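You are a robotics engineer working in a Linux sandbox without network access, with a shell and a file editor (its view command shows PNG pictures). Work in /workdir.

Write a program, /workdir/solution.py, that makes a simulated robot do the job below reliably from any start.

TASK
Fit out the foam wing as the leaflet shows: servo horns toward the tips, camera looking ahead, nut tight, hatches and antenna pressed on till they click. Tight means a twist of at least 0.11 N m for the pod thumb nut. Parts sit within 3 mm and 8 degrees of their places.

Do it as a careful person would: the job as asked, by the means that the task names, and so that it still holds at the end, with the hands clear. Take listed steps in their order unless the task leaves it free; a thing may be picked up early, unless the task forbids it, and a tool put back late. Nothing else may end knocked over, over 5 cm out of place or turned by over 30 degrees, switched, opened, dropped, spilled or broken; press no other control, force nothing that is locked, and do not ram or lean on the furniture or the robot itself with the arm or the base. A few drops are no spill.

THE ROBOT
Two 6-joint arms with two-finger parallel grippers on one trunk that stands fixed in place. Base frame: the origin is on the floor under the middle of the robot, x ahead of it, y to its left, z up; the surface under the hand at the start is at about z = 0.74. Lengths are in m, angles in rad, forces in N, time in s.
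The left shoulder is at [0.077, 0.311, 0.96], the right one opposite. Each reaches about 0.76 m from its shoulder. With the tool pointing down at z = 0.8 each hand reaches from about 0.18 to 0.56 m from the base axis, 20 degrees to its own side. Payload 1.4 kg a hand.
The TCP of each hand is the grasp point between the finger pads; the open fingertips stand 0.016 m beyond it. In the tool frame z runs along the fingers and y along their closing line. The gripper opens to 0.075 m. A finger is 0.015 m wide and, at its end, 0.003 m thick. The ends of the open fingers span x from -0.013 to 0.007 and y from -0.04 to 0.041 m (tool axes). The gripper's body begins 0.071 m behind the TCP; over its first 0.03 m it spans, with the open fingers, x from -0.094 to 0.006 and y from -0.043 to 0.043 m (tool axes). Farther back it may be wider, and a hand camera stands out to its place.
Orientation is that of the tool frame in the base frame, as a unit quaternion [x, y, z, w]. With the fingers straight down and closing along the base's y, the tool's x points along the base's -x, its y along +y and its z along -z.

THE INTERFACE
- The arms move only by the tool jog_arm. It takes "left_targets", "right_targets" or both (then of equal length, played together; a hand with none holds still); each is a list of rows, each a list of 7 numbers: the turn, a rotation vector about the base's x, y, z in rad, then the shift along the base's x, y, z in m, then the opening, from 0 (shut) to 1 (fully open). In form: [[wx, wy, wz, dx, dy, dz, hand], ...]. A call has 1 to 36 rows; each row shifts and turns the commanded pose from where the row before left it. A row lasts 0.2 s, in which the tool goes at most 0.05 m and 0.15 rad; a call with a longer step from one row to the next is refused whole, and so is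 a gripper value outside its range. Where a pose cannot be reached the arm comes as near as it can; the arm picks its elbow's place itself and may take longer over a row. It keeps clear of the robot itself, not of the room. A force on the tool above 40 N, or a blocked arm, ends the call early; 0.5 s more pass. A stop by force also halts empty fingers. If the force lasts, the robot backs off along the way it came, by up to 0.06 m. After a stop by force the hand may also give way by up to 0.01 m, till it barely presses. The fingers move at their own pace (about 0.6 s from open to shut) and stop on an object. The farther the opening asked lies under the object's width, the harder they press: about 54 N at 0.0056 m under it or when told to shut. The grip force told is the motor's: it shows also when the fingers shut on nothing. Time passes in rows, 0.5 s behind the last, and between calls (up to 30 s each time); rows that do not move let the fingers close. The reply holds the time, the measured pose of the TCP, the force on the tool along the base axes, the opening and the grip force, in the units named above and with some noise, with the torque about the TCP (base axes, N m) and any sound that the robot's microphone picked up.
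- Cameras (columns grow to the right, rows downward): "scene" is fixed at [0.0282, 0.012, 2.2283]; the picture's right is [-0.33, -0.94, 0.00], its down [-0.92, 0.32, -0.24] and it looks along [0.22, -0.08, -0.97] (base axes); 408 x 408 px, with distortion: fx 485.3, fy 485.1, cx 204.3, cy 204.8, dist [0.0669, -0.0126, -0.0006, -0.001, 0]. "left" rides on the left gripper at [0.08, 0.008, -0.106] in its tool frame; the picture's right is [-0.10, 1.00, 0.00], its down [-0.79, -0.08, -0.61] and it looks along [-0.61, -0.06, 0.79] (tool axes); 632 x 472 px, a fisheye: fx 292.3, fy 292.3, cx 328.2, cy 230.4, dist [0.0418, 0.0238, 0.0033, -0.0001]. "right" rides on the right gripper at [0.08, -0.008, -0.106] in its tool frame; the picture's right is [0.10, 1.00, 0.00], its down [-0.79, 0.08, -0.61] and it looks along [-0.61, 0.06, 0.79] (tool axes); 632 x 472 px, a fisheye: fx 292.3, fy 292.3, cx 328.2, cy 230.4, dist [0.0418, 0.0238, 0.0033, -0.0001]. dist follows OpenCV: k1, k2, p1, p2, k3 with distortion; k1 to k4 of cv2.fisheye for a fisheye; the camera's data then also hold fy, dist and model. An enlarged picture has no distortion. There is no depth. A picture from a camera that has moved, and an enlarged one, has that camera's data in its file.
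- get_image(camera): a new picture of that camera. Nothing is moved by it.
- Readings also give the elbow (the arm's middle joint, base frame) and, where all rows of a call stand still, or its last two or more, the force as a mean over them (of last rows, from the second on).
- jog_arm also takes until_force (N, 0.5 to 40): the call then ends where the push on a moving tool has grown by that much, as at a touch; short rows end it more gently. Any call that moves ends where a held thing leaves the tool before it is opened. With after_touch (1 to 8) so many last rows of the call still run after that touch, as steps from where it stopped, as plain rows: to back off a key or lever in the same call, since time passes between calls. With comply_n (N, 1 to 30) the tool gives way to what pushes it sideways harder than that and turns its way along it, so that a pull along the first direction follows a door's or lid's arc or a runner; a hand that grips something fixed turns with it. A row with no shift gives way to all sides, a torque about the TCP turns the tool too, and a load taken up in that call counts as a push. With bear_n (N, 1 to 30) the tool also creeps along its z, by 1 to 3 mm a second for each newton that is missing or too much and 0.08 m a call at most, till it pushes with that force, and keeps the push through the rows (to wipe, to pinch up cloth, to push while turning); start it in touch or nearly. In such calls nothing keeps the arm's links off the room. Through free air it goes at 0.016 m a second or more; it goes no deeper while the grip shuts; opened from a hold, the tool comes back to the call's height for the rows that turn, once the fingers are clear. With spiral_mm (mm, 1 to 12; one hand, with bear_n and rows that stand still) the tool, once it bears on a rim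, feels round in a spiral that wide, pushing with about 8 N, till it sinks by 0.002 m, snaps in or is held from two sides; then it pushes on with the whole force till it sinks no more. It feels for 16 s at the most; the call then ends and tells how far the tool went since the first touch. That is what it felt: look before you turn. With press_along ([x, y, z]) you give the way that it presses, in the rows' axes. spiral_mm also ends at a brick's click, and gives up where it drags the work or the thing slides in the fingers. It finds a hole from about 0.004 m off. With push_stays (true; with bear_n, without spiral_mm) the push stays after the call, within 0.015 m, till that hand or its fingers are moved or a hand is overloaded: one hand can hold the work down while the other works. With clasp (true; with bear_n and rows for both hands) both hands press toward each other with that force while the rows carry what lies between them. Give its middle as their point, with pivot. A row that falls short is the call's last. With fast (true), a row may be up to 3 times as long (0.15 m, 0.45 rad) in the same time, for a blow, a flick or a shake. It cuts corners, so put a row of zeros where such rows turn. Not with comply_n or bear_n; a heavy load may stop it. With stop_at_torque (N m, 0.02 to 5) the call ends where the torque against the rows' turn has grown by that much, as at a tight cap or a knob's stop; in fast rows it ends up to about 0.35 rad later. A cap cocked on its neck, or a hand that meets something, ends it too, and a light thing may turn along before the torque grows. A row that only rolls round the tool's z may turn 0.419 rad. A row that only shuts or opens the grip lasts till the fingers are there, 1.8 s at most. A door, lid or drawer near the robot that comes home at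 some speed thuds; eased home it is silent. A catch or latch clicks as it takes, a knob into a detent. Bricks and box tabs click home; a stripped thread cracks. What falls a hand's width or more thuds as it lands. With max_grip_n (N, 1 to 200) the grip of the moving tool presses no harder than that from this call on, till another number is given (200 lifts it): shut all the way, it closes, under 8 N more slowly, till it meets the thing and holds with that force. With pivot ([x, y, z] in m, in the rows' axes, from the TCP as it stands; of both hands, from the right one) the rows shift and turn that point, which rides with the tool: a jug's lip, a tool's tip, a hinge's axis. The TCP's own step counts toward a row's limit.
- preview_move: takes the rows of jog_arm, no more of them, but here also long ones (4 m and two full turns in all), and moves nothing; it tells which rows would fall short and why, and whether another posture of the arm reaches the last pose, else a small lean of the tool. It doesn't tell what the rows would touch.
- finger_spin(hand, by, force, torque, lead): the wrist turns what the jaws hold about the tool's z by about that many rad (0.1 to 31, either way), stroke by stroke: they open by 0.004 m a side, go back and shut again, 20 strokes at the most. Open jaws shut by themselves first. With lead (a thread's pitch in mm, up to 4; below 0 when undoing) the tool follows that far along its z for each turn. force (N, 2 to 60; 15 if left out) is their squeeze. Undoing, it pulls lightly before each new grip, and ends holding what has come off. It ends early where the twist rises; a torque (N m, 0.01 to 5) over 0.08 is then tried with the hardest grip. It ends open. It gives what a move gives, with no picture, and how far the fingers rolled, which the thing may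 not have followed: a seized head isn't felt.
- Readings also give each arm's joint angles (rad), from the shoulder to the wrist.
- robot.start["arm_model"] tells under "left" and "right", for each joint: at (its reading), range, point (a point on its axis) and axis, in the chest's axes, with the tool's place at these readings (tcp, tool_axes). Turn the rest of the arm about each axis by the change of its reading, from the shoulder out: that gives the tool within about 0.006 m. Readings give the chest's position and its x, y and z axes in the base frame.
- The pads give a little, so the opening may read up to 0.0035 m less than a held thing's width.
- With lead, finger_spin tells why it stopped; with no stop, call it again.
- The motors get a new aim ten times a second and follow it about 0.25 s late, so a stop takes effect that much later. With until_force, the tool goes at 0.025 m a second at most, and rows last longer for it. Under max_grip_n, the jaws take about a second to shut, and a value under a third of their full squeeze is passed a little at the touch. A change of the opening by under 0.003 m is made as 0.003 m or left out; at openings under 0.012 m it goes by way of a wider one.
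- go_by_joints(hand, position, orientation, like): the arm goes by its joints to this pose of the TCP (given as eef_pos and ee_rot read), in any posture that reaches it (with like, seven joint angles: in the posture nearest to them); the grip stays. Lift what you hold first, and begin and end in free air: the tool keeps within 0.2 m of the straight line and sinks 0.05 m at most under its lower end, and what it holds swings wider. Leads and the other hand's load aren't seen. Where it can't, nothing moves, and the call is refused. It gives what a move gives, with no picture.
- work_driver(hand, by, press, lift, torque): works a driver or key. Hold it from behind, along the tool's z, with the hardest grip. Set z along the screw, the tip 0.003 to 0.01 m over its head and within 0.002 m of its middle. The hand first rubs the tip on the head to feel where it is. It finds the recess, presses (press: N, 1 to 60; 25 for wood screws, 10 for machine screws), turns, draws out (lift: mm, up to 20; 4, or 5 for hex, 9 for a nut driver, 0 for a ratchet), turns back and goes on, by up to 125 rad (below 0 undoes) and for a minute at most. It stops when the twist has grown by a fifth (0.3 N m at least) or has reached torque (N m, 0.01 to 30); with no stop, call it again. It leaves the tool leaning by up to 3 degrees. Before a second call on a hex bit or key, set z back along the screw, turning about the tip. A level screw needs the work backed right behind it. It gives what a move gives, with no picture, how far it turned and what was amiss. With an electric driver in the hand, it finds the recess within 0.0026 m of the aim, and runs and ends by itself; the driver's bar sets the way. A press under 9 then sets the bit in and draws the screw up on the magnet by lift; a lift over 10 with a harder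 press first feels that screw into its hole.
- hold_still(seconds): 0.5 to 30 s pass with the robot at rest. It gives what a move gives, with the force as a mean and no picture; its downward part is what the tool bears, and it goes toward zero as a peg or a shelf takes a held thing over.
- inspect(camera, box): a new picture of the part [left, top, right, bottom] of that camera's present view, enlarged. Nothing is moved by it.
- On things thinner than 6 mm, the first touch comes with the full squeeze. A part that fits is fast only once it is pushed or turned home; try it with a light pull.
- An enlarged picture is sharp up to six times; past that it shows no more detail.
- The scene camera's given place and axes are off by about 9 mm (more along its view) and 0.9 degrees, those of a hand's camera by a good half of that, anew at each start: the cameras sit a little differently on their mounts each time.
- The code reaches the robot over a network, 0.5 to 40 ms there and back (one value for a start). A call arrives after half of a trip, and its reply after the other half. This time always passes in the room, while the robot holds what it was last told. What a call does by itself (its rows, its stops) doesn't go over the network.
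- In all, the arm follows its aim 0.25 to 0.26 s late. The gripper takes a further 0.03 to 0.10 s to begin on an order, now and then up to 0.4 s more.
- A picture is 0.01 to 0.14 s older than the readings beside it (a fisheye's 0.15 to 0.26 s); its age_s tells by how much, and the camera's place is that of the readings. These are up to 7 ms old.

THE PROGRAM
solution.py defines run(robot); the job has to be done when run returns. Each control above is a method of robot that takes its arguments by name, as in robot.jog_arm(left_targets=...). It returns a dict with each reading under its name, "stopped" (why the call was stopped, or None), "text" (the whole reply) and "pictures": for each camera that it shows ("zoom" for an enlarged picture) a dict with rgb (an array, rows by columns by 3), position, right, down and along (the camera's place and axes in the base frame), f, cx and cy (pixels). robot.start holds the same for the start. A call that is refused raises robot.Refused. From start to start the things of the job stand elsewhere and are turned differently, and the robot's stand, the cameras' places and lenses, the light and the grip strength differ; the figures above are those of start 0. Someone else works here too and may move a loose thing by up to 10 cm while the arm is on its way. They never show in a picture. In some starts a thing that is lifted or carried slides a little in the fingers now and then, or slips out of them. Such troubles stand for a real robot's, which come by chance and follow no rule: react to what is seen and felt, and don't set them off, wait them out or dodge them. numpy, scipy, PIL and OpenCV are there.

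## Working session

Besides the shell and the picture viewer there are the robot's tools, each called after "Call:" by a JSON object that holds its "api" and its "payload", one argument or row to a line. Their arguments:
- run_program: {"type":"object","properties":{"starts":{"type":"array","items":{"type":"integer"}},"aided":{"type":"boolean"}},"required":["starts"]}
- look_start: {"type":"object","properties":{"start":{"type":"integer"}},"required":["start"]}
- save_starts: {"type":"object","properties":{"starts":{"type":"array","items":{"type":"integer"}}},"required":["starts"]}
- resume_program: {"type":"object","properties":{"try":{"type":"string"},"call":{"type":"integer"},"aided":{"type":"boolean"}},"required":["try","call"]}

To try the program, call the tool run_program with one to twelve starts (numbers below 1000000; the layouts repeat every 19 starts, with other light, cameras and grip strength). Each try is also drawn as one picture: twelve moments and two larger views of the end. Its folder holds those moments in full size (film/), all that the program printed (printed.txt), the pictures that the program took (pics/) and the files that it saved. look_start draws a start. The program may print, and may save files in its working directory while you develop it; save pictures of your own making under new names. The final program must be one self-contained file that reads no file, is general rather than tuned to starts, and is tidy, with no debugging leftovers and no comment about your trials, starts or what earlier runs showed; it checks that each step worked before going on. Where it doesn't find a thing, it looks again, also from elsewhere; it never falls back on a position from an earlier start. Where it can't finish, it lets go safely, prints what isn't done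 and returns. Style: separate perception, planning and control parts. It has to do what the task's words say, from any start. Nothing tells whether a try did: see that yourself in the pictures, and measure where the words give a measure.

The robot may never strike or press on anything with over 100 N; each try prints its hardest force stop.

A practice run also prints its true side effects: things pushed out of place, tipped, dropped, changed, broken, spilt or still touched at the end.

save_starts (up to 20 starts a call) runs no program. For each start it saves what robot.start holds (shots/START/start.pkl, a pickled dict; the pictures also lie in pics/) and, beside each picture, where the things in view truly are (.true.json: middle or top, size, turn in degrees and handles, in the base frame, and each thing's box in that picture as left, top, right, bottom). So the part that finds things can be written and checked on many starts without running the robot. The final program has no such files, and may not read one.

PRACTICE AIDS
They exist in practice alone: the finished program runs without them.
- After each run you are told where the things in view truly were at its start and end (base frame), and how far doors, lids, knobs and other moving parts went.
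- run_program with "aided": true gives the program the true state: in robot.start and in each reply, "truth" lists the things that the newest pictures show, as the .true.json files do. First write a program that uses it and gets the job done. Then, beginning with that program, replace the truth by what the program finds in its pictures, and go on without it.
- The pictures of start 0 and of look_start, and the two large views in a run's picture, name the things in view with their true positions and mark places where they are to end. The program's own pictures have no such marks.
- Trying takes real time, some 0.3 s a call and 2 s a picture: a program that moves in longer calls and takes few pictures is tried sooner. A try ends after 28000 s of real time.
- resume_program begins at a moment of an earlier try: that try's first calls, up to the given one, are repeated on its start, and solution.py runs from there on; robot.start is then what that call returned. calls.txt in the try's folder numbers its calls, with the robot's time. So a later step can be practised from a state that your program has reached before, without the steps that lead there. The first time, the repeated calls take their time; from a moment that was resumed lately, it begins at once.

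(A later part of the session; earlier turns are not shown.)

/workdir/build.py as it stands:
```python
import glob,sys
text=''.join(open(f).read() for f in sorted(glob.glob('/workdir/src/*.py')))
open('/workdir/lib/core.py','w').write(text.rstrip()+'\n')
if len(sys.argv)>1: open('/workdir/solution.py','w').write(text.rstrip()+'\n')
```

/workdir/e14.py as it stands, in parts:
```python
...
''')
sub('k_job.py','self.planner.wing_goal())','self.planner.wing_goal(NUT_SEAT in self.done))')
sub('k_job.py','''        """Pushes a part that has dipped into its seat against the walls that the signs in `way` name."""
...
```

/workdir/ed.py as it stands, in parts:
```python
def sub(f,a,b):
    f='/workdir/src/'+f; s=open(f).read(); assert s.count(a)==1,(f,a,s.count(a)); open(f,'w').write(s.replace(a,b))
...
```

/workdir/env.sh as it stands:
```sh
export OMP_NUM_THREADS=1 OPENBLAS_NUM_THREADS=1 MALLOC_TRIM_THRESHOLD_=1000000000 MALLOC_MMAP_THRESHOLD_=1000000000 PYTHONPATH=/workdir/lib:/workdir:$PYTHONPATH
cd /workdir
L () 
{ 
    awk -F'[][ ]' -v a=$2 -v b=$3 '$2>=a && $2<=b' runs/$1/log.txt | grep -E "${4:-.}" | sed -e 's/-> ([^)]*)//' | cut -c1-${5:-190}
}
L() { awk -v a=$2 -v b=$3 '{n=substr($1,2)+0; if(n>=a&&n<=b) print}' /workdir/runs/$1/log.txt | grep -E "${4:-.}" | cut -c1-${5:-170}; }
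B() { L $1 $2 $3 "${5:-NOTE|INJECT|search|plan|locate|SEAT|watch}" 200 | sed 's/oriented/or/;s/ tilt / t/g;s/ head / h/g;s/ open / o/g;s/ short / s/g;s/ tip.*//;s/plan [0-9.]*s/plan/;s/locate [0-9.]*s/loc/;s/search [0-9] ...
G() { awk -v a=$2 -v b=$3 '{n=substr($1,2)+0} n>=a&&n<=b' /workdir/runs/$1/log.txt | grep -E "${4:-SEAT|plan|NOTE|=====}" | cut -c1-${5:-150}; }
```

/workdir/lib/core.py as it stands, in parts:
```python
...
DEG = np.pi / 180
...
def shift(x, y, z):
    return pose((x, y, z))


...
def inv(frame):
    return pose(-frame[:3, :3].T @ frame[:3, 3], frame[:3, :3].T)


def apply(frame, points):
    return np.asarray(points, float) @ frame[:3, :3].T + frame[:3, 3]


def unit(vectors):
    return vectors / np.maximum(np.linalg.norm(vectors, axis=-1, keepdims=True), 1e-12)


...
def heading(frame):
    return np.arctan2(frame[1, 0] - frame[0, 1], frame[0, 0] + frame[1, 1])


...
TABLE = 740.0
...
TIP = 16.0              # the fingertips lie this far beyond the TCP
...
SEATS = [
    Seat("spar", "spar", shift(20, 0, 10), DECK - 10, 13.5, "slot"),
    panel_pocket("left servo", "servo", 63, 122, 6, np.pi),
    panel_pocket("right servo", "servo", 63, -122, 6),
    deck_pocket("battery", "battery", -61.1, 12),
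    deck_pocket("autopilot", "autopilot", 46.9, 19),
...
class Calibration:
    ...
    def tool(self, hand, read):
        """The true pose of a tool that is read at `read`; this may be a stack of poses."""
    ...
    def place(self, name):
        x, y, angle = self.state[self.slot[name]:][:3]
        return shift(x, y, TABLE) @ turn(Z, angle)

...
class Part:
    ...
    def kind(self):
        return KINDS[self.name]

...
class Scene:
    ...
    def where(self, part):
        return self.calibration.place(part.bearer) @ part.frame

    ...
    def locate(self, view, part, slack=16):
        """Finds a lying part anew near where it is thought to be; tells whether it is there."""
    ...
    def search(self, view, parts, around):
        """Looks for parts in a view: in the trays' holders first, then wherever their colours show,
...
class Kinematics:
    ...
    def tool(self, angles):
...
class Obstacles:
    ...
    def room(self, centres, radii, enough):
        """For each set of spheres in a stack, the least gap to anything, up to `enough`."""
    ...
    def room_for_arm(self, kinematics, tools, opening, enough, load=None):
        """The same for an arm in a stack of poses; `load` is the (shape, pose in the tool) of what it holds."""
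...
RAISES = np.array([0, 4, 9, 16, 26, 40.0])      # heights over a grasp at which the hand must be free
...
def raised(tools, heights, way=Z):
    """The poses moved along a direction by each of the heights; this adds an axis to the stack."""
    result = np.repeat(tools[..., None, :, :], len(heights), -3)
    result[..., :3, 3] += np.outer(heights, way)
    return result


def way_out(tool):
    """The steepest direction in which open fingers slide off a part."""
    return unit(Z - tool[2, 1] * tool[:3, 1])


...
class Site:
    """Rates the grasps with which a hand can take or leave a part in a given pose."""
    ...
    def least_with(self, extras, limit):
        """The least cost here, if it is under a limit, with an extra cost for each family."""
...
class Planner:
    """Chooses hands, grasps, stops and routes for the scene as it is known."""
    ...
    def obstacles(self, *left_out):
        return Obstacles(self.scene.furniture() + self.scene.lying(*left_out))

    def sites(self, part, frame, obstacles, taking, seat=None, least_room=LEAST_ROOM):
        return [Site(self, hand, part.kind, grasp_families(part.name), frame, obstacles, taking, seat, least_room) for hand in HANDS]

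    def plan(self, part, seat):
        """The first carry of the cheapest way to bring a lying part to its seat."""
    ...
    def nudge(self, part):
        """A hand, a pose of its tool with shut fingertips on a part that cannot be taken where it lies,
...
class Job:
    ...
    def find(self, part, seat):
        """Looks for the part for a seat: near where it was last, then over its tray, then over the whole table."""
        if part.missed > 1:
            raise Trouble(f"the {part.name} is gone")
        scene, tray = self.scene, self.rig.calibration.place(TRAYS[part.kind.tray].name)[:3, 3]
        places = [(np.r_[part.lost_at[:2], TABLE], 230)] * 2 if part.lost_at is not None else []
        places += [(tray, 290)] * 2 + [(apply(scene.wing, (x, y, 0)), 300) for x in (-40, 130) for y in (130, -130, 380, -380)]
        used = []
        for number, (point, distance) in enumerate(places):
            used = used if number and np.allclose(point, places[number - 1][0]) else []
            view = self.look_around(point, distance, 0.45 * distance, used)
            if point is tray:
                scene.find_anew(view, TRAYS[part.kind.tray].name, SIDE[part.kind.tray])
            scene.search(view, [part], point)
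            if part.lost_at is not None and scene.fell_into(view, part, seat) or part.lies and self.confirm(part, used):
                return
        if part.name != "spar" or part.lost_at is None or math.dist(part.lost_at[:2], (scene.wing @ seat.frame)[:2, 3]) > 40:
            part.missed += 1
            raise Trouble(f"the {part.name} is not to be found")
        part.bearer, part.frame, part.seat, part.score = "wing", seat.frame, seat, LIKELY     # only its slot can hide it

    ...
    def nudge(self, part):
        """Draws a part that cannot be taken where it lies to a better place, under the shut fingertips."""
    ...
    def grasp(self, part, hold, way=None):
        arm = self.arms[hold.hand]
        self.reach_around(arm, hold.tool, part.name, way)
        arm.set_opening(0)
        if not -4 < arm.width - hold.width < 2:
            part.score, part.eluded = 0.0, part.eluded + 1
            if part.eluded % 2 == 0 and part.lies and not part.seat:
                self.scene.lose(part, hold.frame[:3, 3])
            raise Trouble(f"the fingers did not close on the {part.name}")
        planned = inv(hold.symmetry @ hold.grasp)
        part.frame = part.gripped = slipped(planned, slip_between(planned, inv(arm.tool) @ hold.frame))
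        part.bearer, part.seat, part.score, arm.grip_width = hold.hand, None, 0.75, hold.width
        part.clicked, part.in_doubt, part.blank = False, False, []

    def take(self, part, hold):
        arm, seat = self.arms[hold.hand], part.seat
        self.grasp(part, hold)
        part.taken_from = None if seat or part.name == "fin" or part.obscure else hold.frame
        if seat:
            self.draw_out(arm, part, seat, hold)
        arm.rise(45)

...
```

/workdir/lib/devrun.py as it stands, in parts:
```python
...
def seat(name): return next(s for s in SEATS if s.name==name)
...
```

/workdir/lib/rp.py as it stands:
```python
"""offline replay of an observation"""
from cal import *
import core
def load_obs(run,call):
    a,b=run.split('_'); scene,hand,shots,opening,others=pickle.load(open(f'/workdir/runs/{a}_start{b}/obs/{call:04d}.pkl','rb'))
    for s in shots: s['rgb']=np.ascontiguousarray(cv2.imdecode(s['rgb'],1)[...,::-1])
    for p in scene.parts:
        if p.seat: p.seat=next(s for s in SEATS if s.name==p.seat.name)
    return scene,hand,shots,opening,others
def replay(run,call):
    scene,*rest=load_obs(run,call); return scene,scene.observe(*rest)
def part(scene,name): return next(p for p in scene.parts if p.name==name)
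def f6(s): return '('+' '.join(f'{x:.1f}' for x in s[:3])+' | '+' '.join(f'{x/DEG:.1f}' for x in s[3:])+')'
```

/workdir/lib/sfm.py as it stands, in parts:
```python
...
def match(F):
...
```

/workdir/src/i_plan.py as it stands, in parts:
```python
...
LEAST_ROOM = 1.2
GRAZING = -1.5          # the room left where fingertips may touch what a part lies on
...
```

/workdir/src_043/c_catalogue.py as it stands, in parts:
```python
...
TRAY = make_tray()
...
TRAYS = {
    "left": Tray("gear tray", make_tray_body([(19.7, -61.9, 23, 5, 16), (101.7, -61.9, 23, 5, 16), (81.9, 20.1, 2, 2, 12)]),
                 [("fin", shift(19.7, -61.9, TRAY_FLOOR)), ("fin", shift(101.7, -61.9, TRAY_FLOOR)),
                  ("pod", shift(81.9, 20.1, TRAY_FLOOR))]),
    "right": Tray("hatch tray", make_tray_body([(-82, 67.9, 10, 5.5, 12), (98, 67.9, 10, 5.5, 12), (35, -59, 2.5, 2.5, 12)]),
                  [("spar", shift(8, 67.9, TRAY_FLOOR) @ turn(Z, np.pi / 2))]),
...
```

View /workdir/v/a.png

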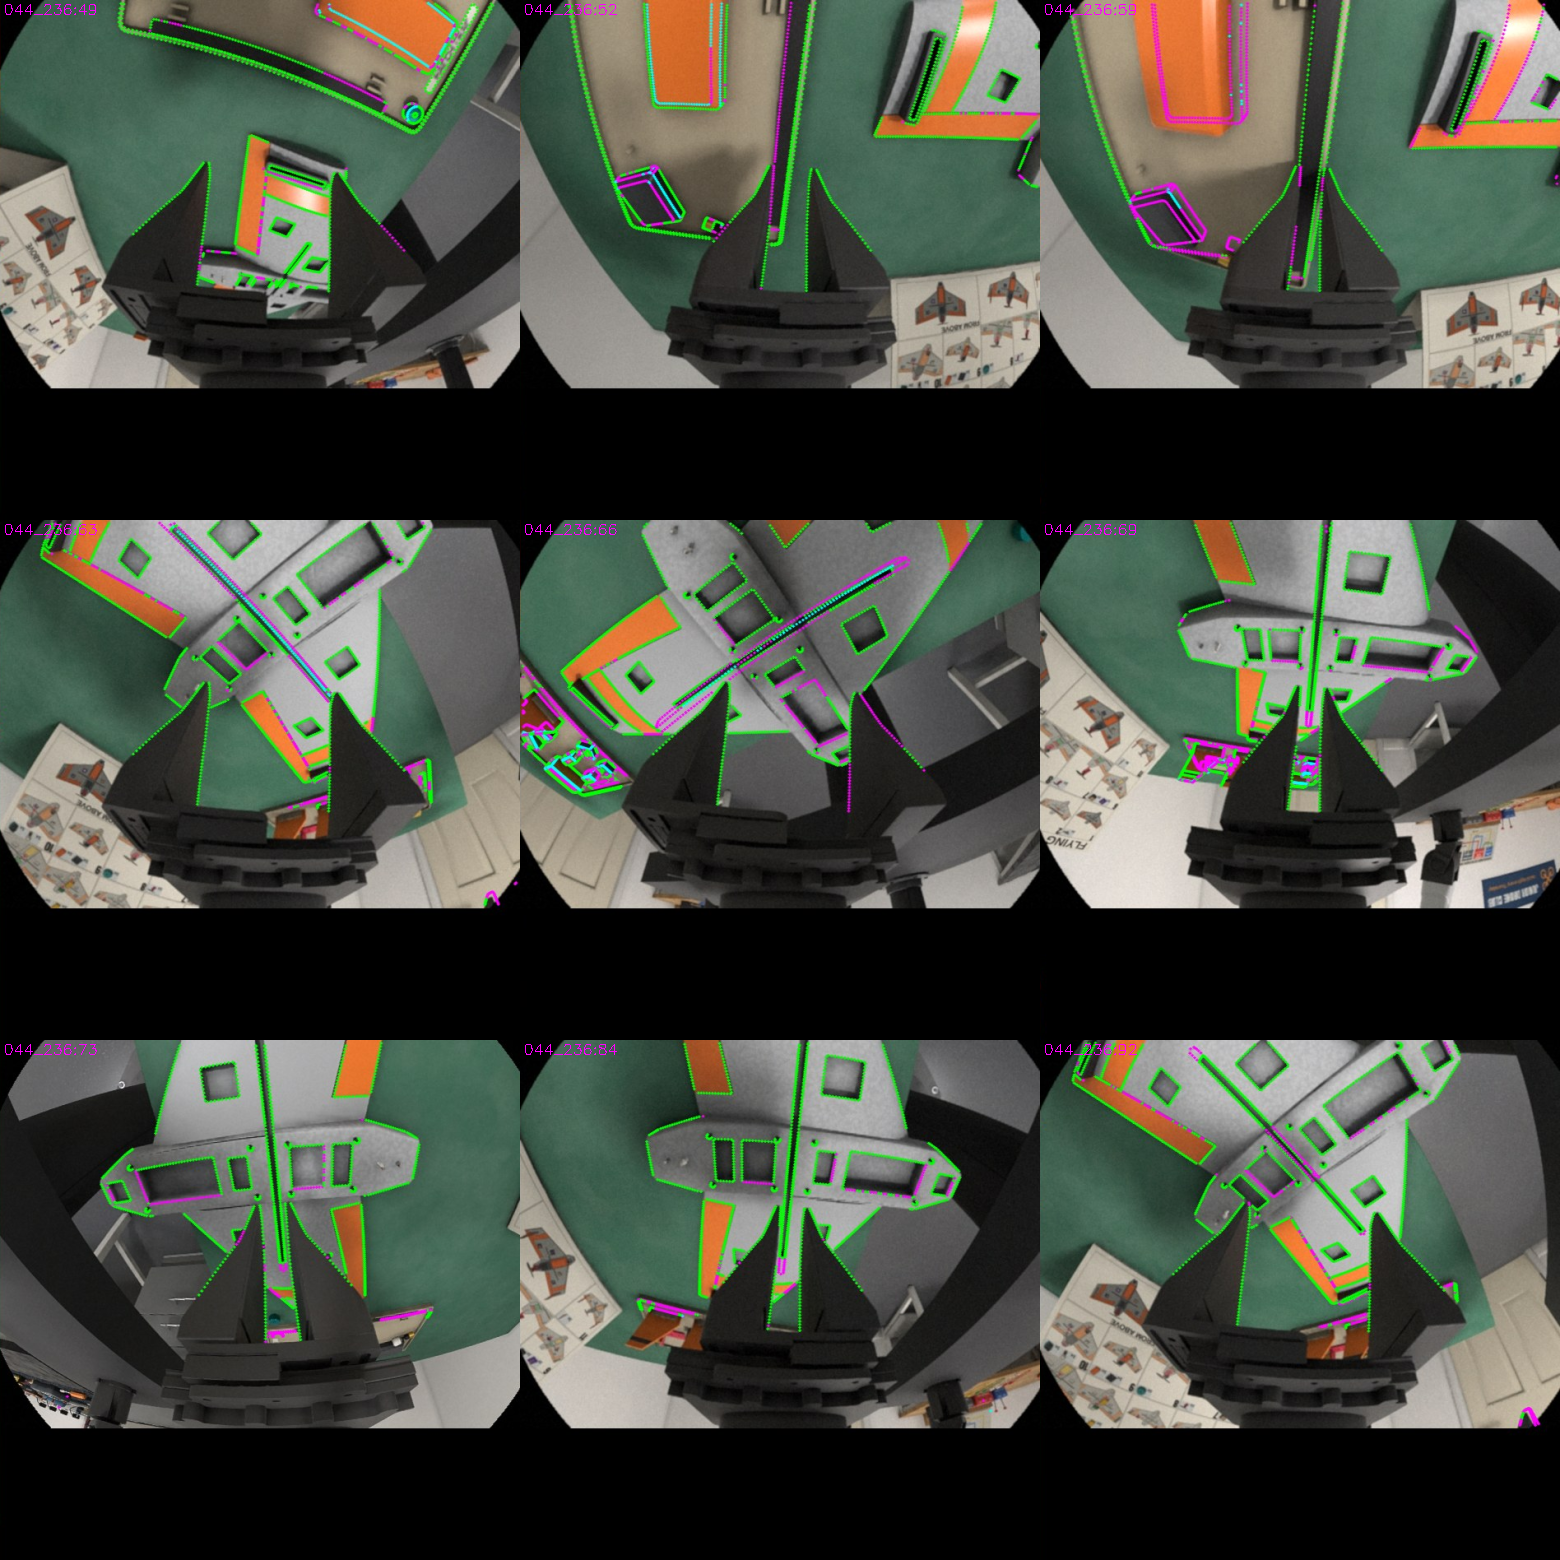

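```bash
cd /workdir; source env.sh; cat > t50.py <<'E'
from rp import *
import glob,re,collections
for call in (49,52):
    scene,view=replay('044_236',call); p=part(scene,'spar')
    if call==49: scene.search(view,[p],p.lost_at)
    else: scene.locate(view,p)
    T=scene.calibration.place(TRAYS['right'].name); print(call,p.bearer,p.score,np.round(apply(inv(T)@scene.where(p),p.kind.shape.corners),1).tolist()[::1][:8], np.round(T[:3,3],1),heading(T)/DEG)
print(TRAY.low,TRAY.high,[(s.low,s.high) for s in TRAY.solids])
d=collections.defaultdict(list)
for f in glob.glob('runs/0[34][457]_start2*/log.txt'):
    w=None
    for l in open(f):
        if m:=re.search(r'plan \S+ (.*?) (table|\w+( \w+)?) [\d.]+ (left|right) .* w ([\d.]+)',l): w=(l.split('s ')[2].split()[0] if 0 else m[1],float(m[5]))
        elif w and (m:=re.search(r'[LR] 1r \(0.0 0.0 0.0\).* w([\d.]+)',l)) and float(m[1])<w[1]+3:
            d[w].append(round(float(m[1])-w[1],1)); w=None
for k in sorted(d): print(k,len(d[k]),sorted(d[k])[:3],np.median(d[k]),sorted(d[k])[-4:])
E
python3 t50.py; grep -n "class Site" -A62 src/i_plan.py | cut -d- -f2-; grep -n '"spar": Kind' -A2 src/c_catalogue.py
```

```text
49 hatch tray 0.5814114012226783 [[118.7, 78.8, 8.2], [118.7, 78.8, 4.8], [-99.7, 79.0, 4.8], [-99.7, 79.0, 8.2], [118.7, 89.2, 8.2], [118.7, 89.2, 4.8], [-99.7, 89.4, 4.8], [-99.7, 89.4, 8.2]] [ 467.8 -392.3  740. ] 1.091498520361222
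52 hatch tray 0.6973690139694325 [[120.7, 78.9, 10.4], [120.7, 78.9, 7.0], [-97.7, 78.5, 7.0], [-97.7, 78.5, 10.4], [120.6, 89.3, 10.4], [120.6, 89.3, 7.0], [-97.8, 88.9, 7.0], [-97.8, 88.9, 10.4]] [ 467.8 -392.3  740. ] 1.0898830911643984
[-150.  -93.    0.] [150.  93.  10.] [(array([-150.,  -93.,    0.]), array([150., -90.,  10.])), (array([-150.,   90.,    0.]), array([150.,  93.,  10.])), (array([-150.,  -93.,    0.]), array([-147.,   93.,   10.])), (array([147., -93.,   0.]), array([150.,  93.,  10.])), (array([-150.,  -93.,    0.]), array([150.,  93.,   4.]))]
('antenna', 17.6) 67 [-1.8, -1.7, -1.6] -1.4 [-1.2, -1.2, -1.1, -1.1]
('antenna', 45.0) 5 [0.0, 0.0, 0.0] 0.0 [0.0, 0.0, 0.1, 0.2]
('autopilot', 26.0) 18 [-1.4, -1.3, -1.3] -1.15 [-1.0, -1.0, -0.9, -0.8]
('autopilot', 36.0) 8 [-1.2, -1.2, -1.2] -1.15 [-1.1, -1.1, -1.1, -1.0]
('battery', 34.0) 30 [-34.0, -1.0, -0.9] -0.8 [-0.7, -0.7, -0.7, -0.5]
('camera', 18.0) 1 [-1.0] -1.0 [-1.0]
('camera', 23.0) 35 [-1.3, -1.2, -1.2] -1.1 [-0.9, -0.9, -0.9, -0.9]
('left', 23.0) 6 [-1.2, -1.1, -1.1] -1.0 [-1.1, -0.9, -0.2, 0.0]
('left', 24.0) 1 [-1.4] -1.4 [-1.4]
('left fin', 4.0) 25 [-1.1, -1.0, -1.0] -0.9 [-0.9, -0.8, -0.8, -0.8]
('left fin', 59.6) 1 [0.7] 0.7 [0.7]
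('left servo', 23.0) 20 [-1.2, -1.2, -1.2] -1.0 [-0.1, -0.1, -0.1, -0.1]
('left servo', 24.0) 11 [-1.4, -1.3, -1.3] -1.3 [-1.2, -1.1, -1.1, -1.1]
('motor', 21.8) 3 [-1.0, -0.8, -0.7] -0.8 [-1.0, -0.8, -0.7]
('motor driver', 15.0) 11 [-1.2, -1.2, -1.2] -1.1 [-1.0, -1.0, -1.0, -0.9]
('motor driver', 36.0) 16 [-1.3, -1.3, -1.2] -1.1 [-1.0, -1.0, -1.0, -0.9]
('motor pod', 21.8) 27 [-1.0, -1.0, -1.0] -0.9 [-0.7, -0.7, -0.7, -0.7]
('nose hatch', 54.0) 26 [-1.1, -1.0, -1.0] -0.95 [-0.8, -0.8, -0.8, -0.8]
('radio', 28.0) 1 [-1.1] -1.1 [-1.1]
('radio receiver', 14.0) 22 [-1.3, -1.3, -1.3] -1.1 [-1.0, -1.0, -1.0, -1.0]
('radio receiver', 28.0) 7 [-1.3, -1.2, -1.2] -1.2 [-1.2, -1.2, -1.1, -1.0]
('right', 23.0) 4 [-9.0, -1.1, -1.1] -1.1 [-9.0, -1.1, -1.1, -0.9]
('right', 24.0) 1 [-1.0] -1.0 [-1.0]
('right', 59.6) 2 [-56.6, -56.5] -56.55 [-56.6, -56.5]
('right fin', 4.0) 29 [-1.0, -1.0, -1.0] -0.9 [-0.8, -0.8, -0.8, -0.8]
('right servo', 23.0) 11 [-1.4, -1.3, -1.2] -1.2 [-1.1, -1.1, -1.0, -1.0]
('right servo', 24.0) 18 [-1.4, -1.4, -1.4] -1.2 [-1.0, -1.0, -1.0, -1.0]
('satellite receiver', 24.0) 26 [-1.3, -1.2, -1.2] -1.1 [-1.0, -1.0, -1.0, -1.0]
('spar', 5.0) 34 [-5.0, -5.0, -5.0] -1.15 [-1.0, -1.0, -1.0, -1.0]
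('spar', 12.0) 8 [-12.0, -12.0, -12.0] -12.0 [-12.0, -12.0, -12.0, 1.5]
('tail hatch', 54.0) 26 [-1.2, -1.1, -1.1] -1.0 [-0.9, -0.8, -0.8, -0.8]
('thumb nut', 17.7) 27 [-1.8, -1.7, -1.7] -0.9 [-0.7, -0.6, -0.5, -0.4]
('video', 28.0) 1 [-1.3] -1.3 [-1.3]
('video transmitter', 28.0) 26 [-1.5, -1.4, -1.4] -1.2 [-1.0, -1.0, -1.0, -1.0]
129:class Site:
    """Rates the grasps with which a hand can take or leave a part in a given pose."""

    def __init__(self, planner, hand, kind, families, frame, obstacles, taking, seat=None, least_room=LEAST_ROOM):
        self.planner, self.calibration, self.hand, self.kind, self.families = planner, planner.calibration, hand, kind, families
        self.frame, self.obstacles, self.taking, self.seat, self.least_room = frame, obstacles, taking, seat, least_room
        self.symmetries, self.rated = kind.symmetries if kind else [np.eye(4)], {}
        frames = frame @ np.array(self.symmetries)
        self.bounds = self.reach_cost(frames[:, None] @ np.array([family.tools[0] for family in families]), 0.1)
        self.bound = self.bounds.min(0)

    def reach_cost(self, tools, leniency=0.0):
        margin = self.calibration.margin(self.hand, raised(tools, RAISES[[0, -1]])).min(-1) + leniency
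        tilt, skew_grip = np.arccos(np.clip(-tools[..., 2, 2], -1, 1)), np.abs(tools[..., 2, 1])
        cost = 0.8 * (tilt / (45 * DEG)) ** 2 + 40 * np.maximum(0.3 - margin, 0) ** 2 + 2 * skew_grip
        fits = (margin > (LEAST_MARGIN if self.taking or self.least_room > 0 else -0.03)) & (skew_grip < 0.6) & (tilt < 80 * DEG)
        if self.seat:
            lean = -np.sign(tools[..., 2, 0]) * tilt / DEG
            fits &= (lean > self.seat.leans[0]) & (lean < self.seat.leans[1])
            cost += 3 * (self.seat is NUT_SEAT and self.hand == "left")       # the wing is kept in the right hand's reach
        return np.where(fits, cost, np.inf)

    def options(self, width, tool):
        """The (opening, offset of letting go, cost) to choose from."""
        if self.taking:
            return [(max(width + 2 * slack, 12), np.eye(4), 0) for slack in (4.5, 2.8)]
        if self.seat:
            heights = np.linspace(0, self.seat.caught, 1 + math.ceil(self.seat.caught / 1.8))
            heights = np.r_[heights, self.seat.caught + np.array([1.5, 3])] if self.least_room < 0 else heights
            offsets = [(shift(0, 0, height), 0.5 * share + share ** 4) for height, share in zip(heights, heights / self.seat.caught)]
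        elif self.kind.topples and self.frame[2, 2] > 0.9:
            offsets = [(np.eye(4), 0)]
        else:
            offsets = [(np.eye(4), 0), (shift(0, 0, 5), 1.7)]
            offsets += [(shift(0, 0, 2) @ tipped(self.kind, self.frame, tool), 1.5)] if tool[2, 2] > -0.8 else []
        return [(max(width + 4, 12), *entry) for entry in offsets]

    def rate(self, number):
        """For each grasp of a family its cost here and the hold that has this cost."""
        if number not in self.rated:
            family = self.families[number]
            costs, holds = np.full(len(family.tools), np.inf), [None] * len(family.tools)
            for index in np.argsort(self.bounds[:, number])[:8]:
                if self.bounds[index, number] + 0.3 >= costs.min():
                    break
                symmetry = self.symmetries[index]
                for opening, offset, extra in self.options(family.width, self.frame @ symmetry @ family.tools[0]):
                    tools = offset @ self.frame @ symmetry @ family.tools
                    cost = self.reach_cost(tools) + extra + self.planner.misgivings(self.hand, tools)
                    cost[cost < costs] += self.room_cost(tools[cost < costs], opening, family.width)
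                    for better in np.flatnonzero(cost < costs):
                        costs[better] = cost[better]
                        holds[better] = Hold(self.hand, self.frame, symmetry, family.tools[better], family.width, opening, offset,
                                             self.least_room)
            self.rated[number] = costs, holds
        return self.rated[number]

    def room_cost(self, tools, opening, width):
        if not len(tools):
            return 0
        kinematics = self.calibration.kinematics[self.hand]
        room = self.obstacles.room_for_arm(kinematics, tools, opening, 4)
        if (free := room > self.least_room).any():
283:    "spar": Kind(Shape([block(5, 220, 0, 12, "black", 0.8)], spacing=2.5), "black", 2,
284-                 [Grip(0, (-2.5, -90, 0.8), (2.5, 90, 11.2)), Grip(2, (-1.7, -22, 0), (1.7, 22, 12))],
285-                 reversible=True, thin=True, tray="right"),
```

```bash
cd /workdir; source env.sh; grep -n "def room_cost" -A14 src/i_plan.py | cut -d- -f2-; grep -n "    def nudge" -A26 src/i_plan.py | cut -d- -f2-; grep -n "    def plan" -A40 src/i_plan.py | cut -d- -f2-; grep -n "def misgivings" -A8 src/i_plan.py | cut -d- -f2-; grep -n "GRAZING\|LEAST_ROOM =" src/*.py
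```

```text
186:    def room_cost(self, tools, opening, width):
        if not len(tools):
            return 0
        kinematics = self.calibration.kinematics[self.hand]
        room = self.obstacles.room_for_arm(kinematics, tools, opening, 4)
        if (free := room > self.least_room).any():
            sweep = raised(tools[free], RAISES[1:], way_out(tools[0]))
            room[free] = np.minimum(room[free], self.obstacles.room_for_arm(kinematics, sweep, opening, 4).min(-1))
        room = np.minimum(room, (opening - width) / 2) if self.taking else room
        return np.where(room > self.least_room, (4 - room) ** 2 / 7, np.inf)

    def least(self, number):
        return (self.rate(number)[0] + self.families[number].costs).min()

    def least_with(self, extras, limit):
496:    def nudge(self, part):
        """A hand, a pose of its tool with shut fingertips on a part that cannot be taken where it lies,
        and the shift by which it draws the part to a better place; or None."""
        frame, obstacles = self.scene.where(part), self.obstacles(part)
        skin, shifts = apply(frame, part.kind.shape.skin), []
        for angle, length in itertools.product(np.arange(12) * 30 * DEG, (20, 50, 90, 140)):
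            way = length * np.array([math.cos(angle), math.sin(angle), 0])
            rooms = obstacles.room(skin + 3 * Z + np.linspace(0, 1, 8)[:, None, None] * way, 0, 2)
            if rooms[1:].min() >= min(rooms[0], 1):
                sites = self.sites(part, shift(*way) @ frame, obstacles, True)
                shifts.append((min(site.least_with(np.zeros(len(site.families)), 6) for site in sites) + length / 150, way))
        tops = skin[:, :2] * 0.7 + 0.3 * apply(frame, part.kind.centre)[:2]
        depths = [part.kind.shape.entries(apply(inv(frame), (*top, TABLE + 150)), -frame[2:3, :3]).min() for top in tops]
        tops = np.c_[tops, TABLE + 150 - np.array(depths)][np.isfinite(depths)]
        turns, best = list(itertools.product(range(0, 61, 10), range(-105, 106, 15))), (np.inf, None)
        for cost, way in sorted(shifts, key=lambda pair: pair[0])[:4]:
            point = tops[(tops @ (unit(way) - Z)).argmax()]
            for hand in HANDS:
                tools = self.pointing(hand, point, turns)
                costs = sum(self.pose_costs(hand, shift(*share * way) @ tools, 0, 7) for share in (0, 0.5, 1))
                costs += np.array([tilt / 30 for tilt, _ in turns]) + 3 * cost
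                best = min(best, (costs.min(), (hand, tools[costs.argmin()], way)), key=lambda pair: pair[0])
        return best[1]

    def facing(self, hand, point):
        """The turn that takes x to the direction from an arm's base to a point."""
        return turn(Z, math.atan2(*(point - self.calibration.kinematics[hand].base)[1::-1]))
278:    def plan(self, part, seat):
        """The first carry of the cheapest way to bring a lying part to its seat."""
        obstacles = self.obstacles(part)
        sources = self.sites(part, self.scene.where(part), obstacles, True)
        targets = self.sites(part, self.scene.wing @ seat.frame, obstacles, False, seat)
        best = cheapest(map(best_carry, sources, targets))
        if best.cost > 2 * self.DETOUR:
            best = cheapest([best, self.by_way_of_stop(part, seat, sources, targets, best.cost - self.DETOUR)])
        if best.cost > self.HANDOVER + 3:
            best = cheapest([best, self.by_way_of_hand(part, seat, sources, best.cost - self.HANDOVER)])
        if not best.take:
            sources = self.sites(part, self.scene.where(part), obstacles, True, least_room=GRAZING)
            best = self.by_way_of_hand(part, seat, sources, np.inf)
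            if not (best.take and part.kind.thin):
                best = cheapest([best, self.by_way_of_stop(part, seat, sources, targets, best.cost - self.DETOUR)])
        return best

    def by_way_of_hand(self, part, seat, sources, limit):
        """A carry that only picks a part up, for the other hand to take it over."""
        best = Carry(limit)
        for source in sources:
            targets, picks = self.ends_for(part, other_hand(source.hand), seat), []
            for number in np.argsort(source.bound)[:16]:
                costs, holds = source.rate(number)
                costs = costs + source.families[number].costs
                picks += [(costs[index], holds[index]) for index in np.argsort(costs)[:2]]
            for cost, hold in sorted(picks, key=lambda pair: pair[0])[:4]:
                if cost + (4 if best.take else 1) < best.cost:
                    onward = self.take_over(part.kind, inv(hold.symmetry @ hold.grasp), hold.width, targets, best.cost - cost)
                    best = cheapest([best, Carry(cost + onward.cost, hold)])
        return Carry(best.cost + self.HANDOVER, best.take) if best.take else Carry()

    def ends_for(self, part, hand, seat):
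        """The sites at which a hand can leave a part that is bound for a seat, each with a cost."""
        seats = [seat] + [other for other in self.free_sockets() if part.name == "fin" and other is not seat]
        return [(Site(self, hand, part.kind, grasp_families(part.name), self.scene.wing @ end.frame, self.obstacles(part), False, end),
                 self.DETOUR * (end is not seat)) for end in seats]

    def take_over(self, kind, held, width, targets, limit=np.inf):
        """The cheapest carry, under a limit, to one of some sites of a part that the other hand has in the
        pose `held` in its tool."""
263:    def misgivings(self, hand, tools):
        """What some poses cost for being at the place of one that has not worked, and the more if they are like it."""
        costs = np.zeros(len(tools))
        for hold in self.shunned:
            near = np.linalg.norm(tools[:, :3, 3] - hold.tool[:3, 3], axis=1) < 30
            alike = np.einsum("nij,ij->n", tools[:, :3, :3], hold.tool[:3, :3]) > 1 + 2 * math.cos(20 * DEG)
            costs += (hold.hand == hand) * near * (0.8 + 2.5 * alike)
        return costs

src/i_plan.py:6:LEAST_ROOM = 1.2
src/i_plan.py:7:GRAZING = -1.5          # the room left where fingertips may touch what a part lies on
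src/i_plan.py:289:            sources = self.sites(part, self.scene.where(part), obstacles, True, least_room=GRAZING)
```

```bash
cd /workdir; source env.sh; cp lib/core.py /tmp/core_old.py; cat > e15.py <<'E'
from ed import *
sub('i_plan.py','''        room = np.minimum(room, (opening - width) / 2) if self.taking else room
''','''        if self.taking and (free := room > self.least_room).any():      # nothing else may come between the closing fingers
            shut = self.obstacles.room_for_arm(kinematics, shift(0, 0, 2) @ tools[free], width + 1, 1)
            room[free] = np.where(shut > 0, np.minimum(room[free], (opening - width) / 2), -np.inf)
''')
sub('k_job.py','if not -4 < arm.width - hold.width < 2:','if not -4 < arm.width - hold.width < 1.2:')
sub('k_job.py','part.clicked, part.in_doubt, part.blank = False, False, []','part.clicked, part.in_doubt, part.blank, part.eluded = False, False, [], 0')
sub('k_job.py','''near where it was last, then over its tray, then over the whole table."""''','''near where it was last, then over its tray, then over the whole table.
        Where it has been gripped in vain comes last, as something else may look like it there."""''')
sub('k_job.py','''        places = [(np.r_[part.lost_at[:2], TABLE], 230)] * 2 if part.lost_at is not None else []
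        places += [(tray, 290)] * 2 + [(apply(scene.wing, (x, y, 0)), 300) for x in (-40, 130) for y in (130, -130, 380, -380)]
        used = []
''','''        near = [(np.r_[part.lost_at[:2], TABLE], 230)] * 2 if part.lost_at is not None else []
        far = [(tray, 290)] * 2 + [(apply(scene.wing, (x, y, 0)), 300) for x in (-40, 130) for y in (380, -380, 130, -130)]
        places, used = far + near if part.eluded > 1 else near + far, []
''')
sub('k_job.py','for y in (380, -380, 130, -130)]','for y in (130, -130, 380, -380)]')
E
python3 e15.py; python3 build.py; grep -n "def room_for_arm" -A22 src/h_arm.py | cut -d- -f2-; cat > t51.py <<'E'
from rp import *
import time
for call in (49,52):
    scene,view=replay('044_236',call); p=part(scene,'spar')
    if call==49: scene.search(view,[p],p.lost_at)
    else: scene.locate(view,p)
    P=Planner(scene); t=time.time(); c=P.plan(p,SEATS[0]); print(call,c.cost,c.take and (c.take.hand,np.round(c.take.tool[:3,3]),c.take.width),round(time.time()-t,1))
    t=time.time(); n=P.nudge(p); print('nudge',n and (n[0],np.round(apply(n[1],(0,0,TIP)),1),np.round(n[1][:3,:3],1).tolist(),n[2]),round(time.time()-t,1),np.round(apply(scene.where(p),p.kind.centre),1))
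E
python3 t51.py; cat t7.py | head -30
```

```text
167:    def room_for_arm(self, kinematics, tools, opening, enough, load=None):
        """The same for an arm in a stack of poses; `load` is the (shape, pose in the tool) of what it holds."""
        spheres = hand_spheres(round(opening, 1))
        if load:
            spheres = np.vstack([spheres, np.pad(apply(load[1], load[0].skin), ((0, 0), (0, 1)))])
        centres = np.concatenate([carried(tools, spheres[:, :3]), kinematics.links(tools)], -2)
        return self.room(centres, np.r_[spheres[:, 3], [LINK_RADIUS] * 6], enough)


49 inf None 5.0
nudge None 0.9 [ 475.7 -308.   747.3]
52 14.487333862920645 ('right', array([ 469., -308.,  762.]), np.float64(12.0)) 5.5
nudge ('right', array([ 554.2, -310.2,  752. ]), [[0.2, -0.8, 0.5], [-1.0, -0.2, -0.0], [0.1, -0.5, -0.9]], array([140.,   0.,   0.])) 0.8 [ 477.7 -308.2  749.5]
from truthscene import *
import time
def tl(h): return '%.0f'%(np.arccos(min(-h.tool[2,2],1))/DEG)
only=sys.argv[1].split(',')
for i in map(int,sys.argv[2:]):
    S=truth_scene(i); P=Planner(S); out=[]; t0=time.time()
    g=P.wing_goal()
    if g is not None: S.calibration.put("wing",g)
    for t in TRAYS.values():
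        g=P.tray_goal(t.name)
        if g is not None: h=P.sliding(t.name,g); out.append(t.name+(" "+h.hand+str(h.grasp[:3,3].round()) if h else " STUCK")); S.calibration.put(t.name,g)
    for seat in SEATS:
        parts=[p for p in S.parts if p.name==seat.kind and not p.seat and p.bearer]
        if not parts: out.append(seat.name[:8]+' absent'); continue
        part=parts[0]
        if seat.kind in only:
            f=S.where(part); msg=seat.name[:9]+str(f[:3,3].round())+':'
            for leg in range(4):
                c,part=min(((P.plan(p,seat),p) for p in parts),key=lambda e:e[0].cost); parts=[part]
                if not c.take: msg+='NONE'; break
                msg+=f"{c.take.hand[0].upper()}{tl(c.take)}/{tl(c.leave)}"+f'({c.cost:.1f})'
                if c.seat is seat: break
                msg+='}' if c.seat else '>'; S.lay(part,c.leave.frame); part.seat=c.seat
            out.append(msg)
        part.bearer,part.frame,part.seat='wing',seat.frame,seat
    print(i,'%.0fs'%(time.time()-t0),' '.join(out),flush=True)
```

```bash
cd /workdir; source env.sh; cat > t52.py <<'E'
from rp import *
import glob,re,time
new=Site.room_cost
def old(self, tools, opening, width):
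    if not len(tools): return 0
    kinematics = self.calibration.kinematics[self.hand]
    room = self.obstacles.room_for_arm(kinematics, tools, opening, 4)
    if (free := room > self.least_room).any():
        sweep = raised(tools[free], RAISES[1:], way_out(tools[0]))
        room[free] = np.minimum(room[free], self.obstacles.room_for_arm(kinematics, sweep, opening, 4).min(-1))
    room = np.minimum(room, (opening - width) / 2) if self.taking else room
    return np.where(room > self.least_room, (4 - room) ** 2 / 7, np.inf)
t0=time.time(); n=0
S={s.name:s for s in SEATS}
for run in [f'037_{k}' for k in range(212,224)]+[f'035_{k}' for k in range(205,212)]:
    a,b=run.split('_'); obs=sorted(int(f[-8:-4]) for f in glob.glob(f'runs/{a}_start{b}/obs/*.pkl')); seat=None; done=set()
    for l in open(f'runs/{a}_start{b}/log.txt'):
        if m:=re.search(r'===== (.*?) real',l): seat=S.get(m[1].strip(),seat)
        elif (m:=re.match(r'\[(\d+) \S+ plan',l)) and seat and seat not in done:
            done.add(seat); nxt=[o for o in obs if o>int(m[1])]
            if not nxt: continue
            scene,*_=load_obs(run,nxt[0]); P=Planner(scene)
            for p in scene.parts:
                if p.name==seat.kind and p.lies and not p.seat:
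                    r=[]
                    for fn in (old,new):
                        Site.room_cost=fn
                        if seat.kind=='antenna': r.append(P.plan(p,seat).cost)
                        else: r.append(min(s.least_with(np.zeros(len(s.families)),6) for s in P.sites(p,scene.where(p),P.obstacles(p),True)))
                    n+=1
                    if abs(r[0]-r[1])>0.05: print(run,seat.name,np.round(r,2),flush=True)
    if time.time()-t0>400: print('stopped at',run); break
print(n,time.time()-t0)
E
python3 t52.py
```

```text
stopped at 035_208
288 407.5745406150818
```

```bash
cd /workdir; source env.sh; rm -rf src_e15; cp -r src src_e15; cat > e16.py <<'E'
from ed import *
sub('i_plan.py','for slack in (4.5, 2.8)]','for slack in (4.5, 2.8, 1.2)[:2 + (self.least_room < 0)]]')
sub('i_plan.py','''                sites = self.sites(part, shift(*way) @ frame, obstacles, True)
''','''                sites = self.sites(part, shift(*way) @ frame, obstacles, True, least_room=GRAZING if part.kind.thin else LEAST_ROOM)
''')
sub('i_plan.py','''            point = tops[(tops @ (unit(way) - Z)).argmax()]
''','''            aside = np.abs((tops - apply(frame, part.kind.centre)) @ np.cross(Z, unit(way)))
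            point = tops[(tops @ (unit(way) - Z) - part.kind.thin * aside).argmax()]
''')
E
python3 e16.py; python3 build.py; python3 t51.py; grep -n "TRAYS =" -B22 -A6 src/c_catalogue.py | cut -d- -f2-; python3 t27.py 044 150 | cut -c1-200; G 044_start243 0 200 'spar' 150 | tail -5;  python3 show2.py 800 044_236:49z,52z
```

```text
49 inf None 3.7
nudge None 0.9 [ 475.7 -308.   747.3]
52 14.487333862920645 ('right', array([ 469., -308.,  762.]), np.float64(12.0)) 3.5
nudge ('right', array([ 554.1, -308.4,  752. ]), [[0.2, -0.8, 0.5], [-1.0, -0.2, -0.0], [0.1, -0.5, -0.9]], array([140.,   0.,   0.])) 0.9 [ 477.7 -308.2  749.5]
                      box_grips(24, 24, 13, 1)),
    "pod": Kind(make_pod(), "crimson", 1, [Grip(1, (29, -10.9, 9), (32.5, 10.9, 29)), Grip(1, (-8, -15, 0), (33, 15, 3.5), 2)],
                knobs=[(7, y, 3.5) for y in (-10, 10)]),
    "nut": Kind(make_nut(), "teal", 24, [Grip(1, (-1, -8.85, 3), (1, 8.85, 12)), Grip(2, (-5, -5, 0), (5, 5, 12))], tray="right"),
    "tail hatch": Kind(make_hatch(64, 16, "black"), "black", 2, [Grip(1, (-29, -27, 0), (29, 27, 11))], tray="right"),
    "nose hatch": Kind(make_hatch(114, 19, "orange"), "orange", 2, [Grip(1, (-54, -27, 0), (54, 27, 14))], tray="right"),
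    "antenna": Kind(make_antenna(), "gold", 24, [Grip(1, (-1, -8.8, 31), (1, 8.8, 42.5)), Grip(2, (-4, -4, 0), (4, 4, 45))],
                    topples=True, tray="right"),
    "camera": Kind(make_camera(), "teal", 1, [Grip(1, (-3, -11.5, 10), (8, 11.5, 21.2)), Grip(0, (-9, -9, 0.8), (9, 9, 7.4), 1.5),
                                              Grip(2, (-3.7, -8.5, 0), (8, 8.5, 24.9), 1.5)], knobs=[(2, 0, 24.9)]),
    "fin": Kind(make_fin(), "orange", 1, [Grip(1, (18, -2, 46), (36, 2, 77)), Grip(0, (-29.8, -2, 0), (29.8, 2, 21))],
                thin=True, knobs=[(21, 0, 78)]),
}


@dataclass
class Tray:
    name: str
    body: Shape
    holders: list       # the kinds of part that it has holders for, each with its pose in the tray


316:TRAYS = {
    "left": Tray("gear tray", make_tray_body([(19.7, -61.9, 23, 5, 16), (101.7, -61.9, 23, 5, 16), (81.9, 20.1, 2, 2, 12)]),
                 [("fin", shift(19.7, -61.9, TRAY_FLOOR)), ("fin", shift(101.7, -61.9, TRAY_FLOOR)),
                  ("pod", shift(81.9, 20.1, TRAY_FLOOR))]),
    "right": Tray("hatch tray", make_tray_body([(-82, 67.9, 10, 5.5, 12), (98, 67.9, 10, 5.5, 12), (35, -59, 2.5, 2.5, 12)]),
                  [("spar", shift(8, 67.9, TRAY_FLOOR) @ turn(Z, np.pi / 2))]),
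}
== 044_start236 531 s tor pod, thumb nut, tail hatch, nose hatch, antenna, camera, right fin, left fin
  spar@20 497s s12 DROPx2; the fingers did not close on _x13
== 044_start243 1292 s The wing is fitted out.
  thumb nut@361 225s the fingers did not close on _
  antenna@582 211s s2 DROPx2
  camera@700 185s s2 DROP
== 044_start253 1068 s The wing is fitted out.
  thumb nut@327 214s 
  camera@574 125s s1 _ is not in its place
== 044_start255 1099 s The wing is fitted out.
  thumb nut@350 210s 
== 044_start1013 1081 s The wing is fitted out.
  battery@159 43s s1 DROP
  thumb nut@384 200s 
  antenna@562 99s s1 DROP
[20 33s] search 1s spar:0.88 nut:0.59 tail :0.68 nose :0.83 anten:0.48*
[20 33s] ===== spar real 65s cpu 17s mem 267
[34 56s] plan 1.4s spar spar 2.4 right tilt 0 head 0 open 14 short 0.0 > right tilt 0 head 90 open 12 short 13.5 tip (0.0 -1.0 5.6) w 5.0
[38 64s] locate 0.1s spar True 0.56 (0.2 2.8 1.4 | -0.0 -0.0 -0.4) up 1.00 oriented True
[49 76s] ===== over spar real 133s cpu 21s mem 267
```

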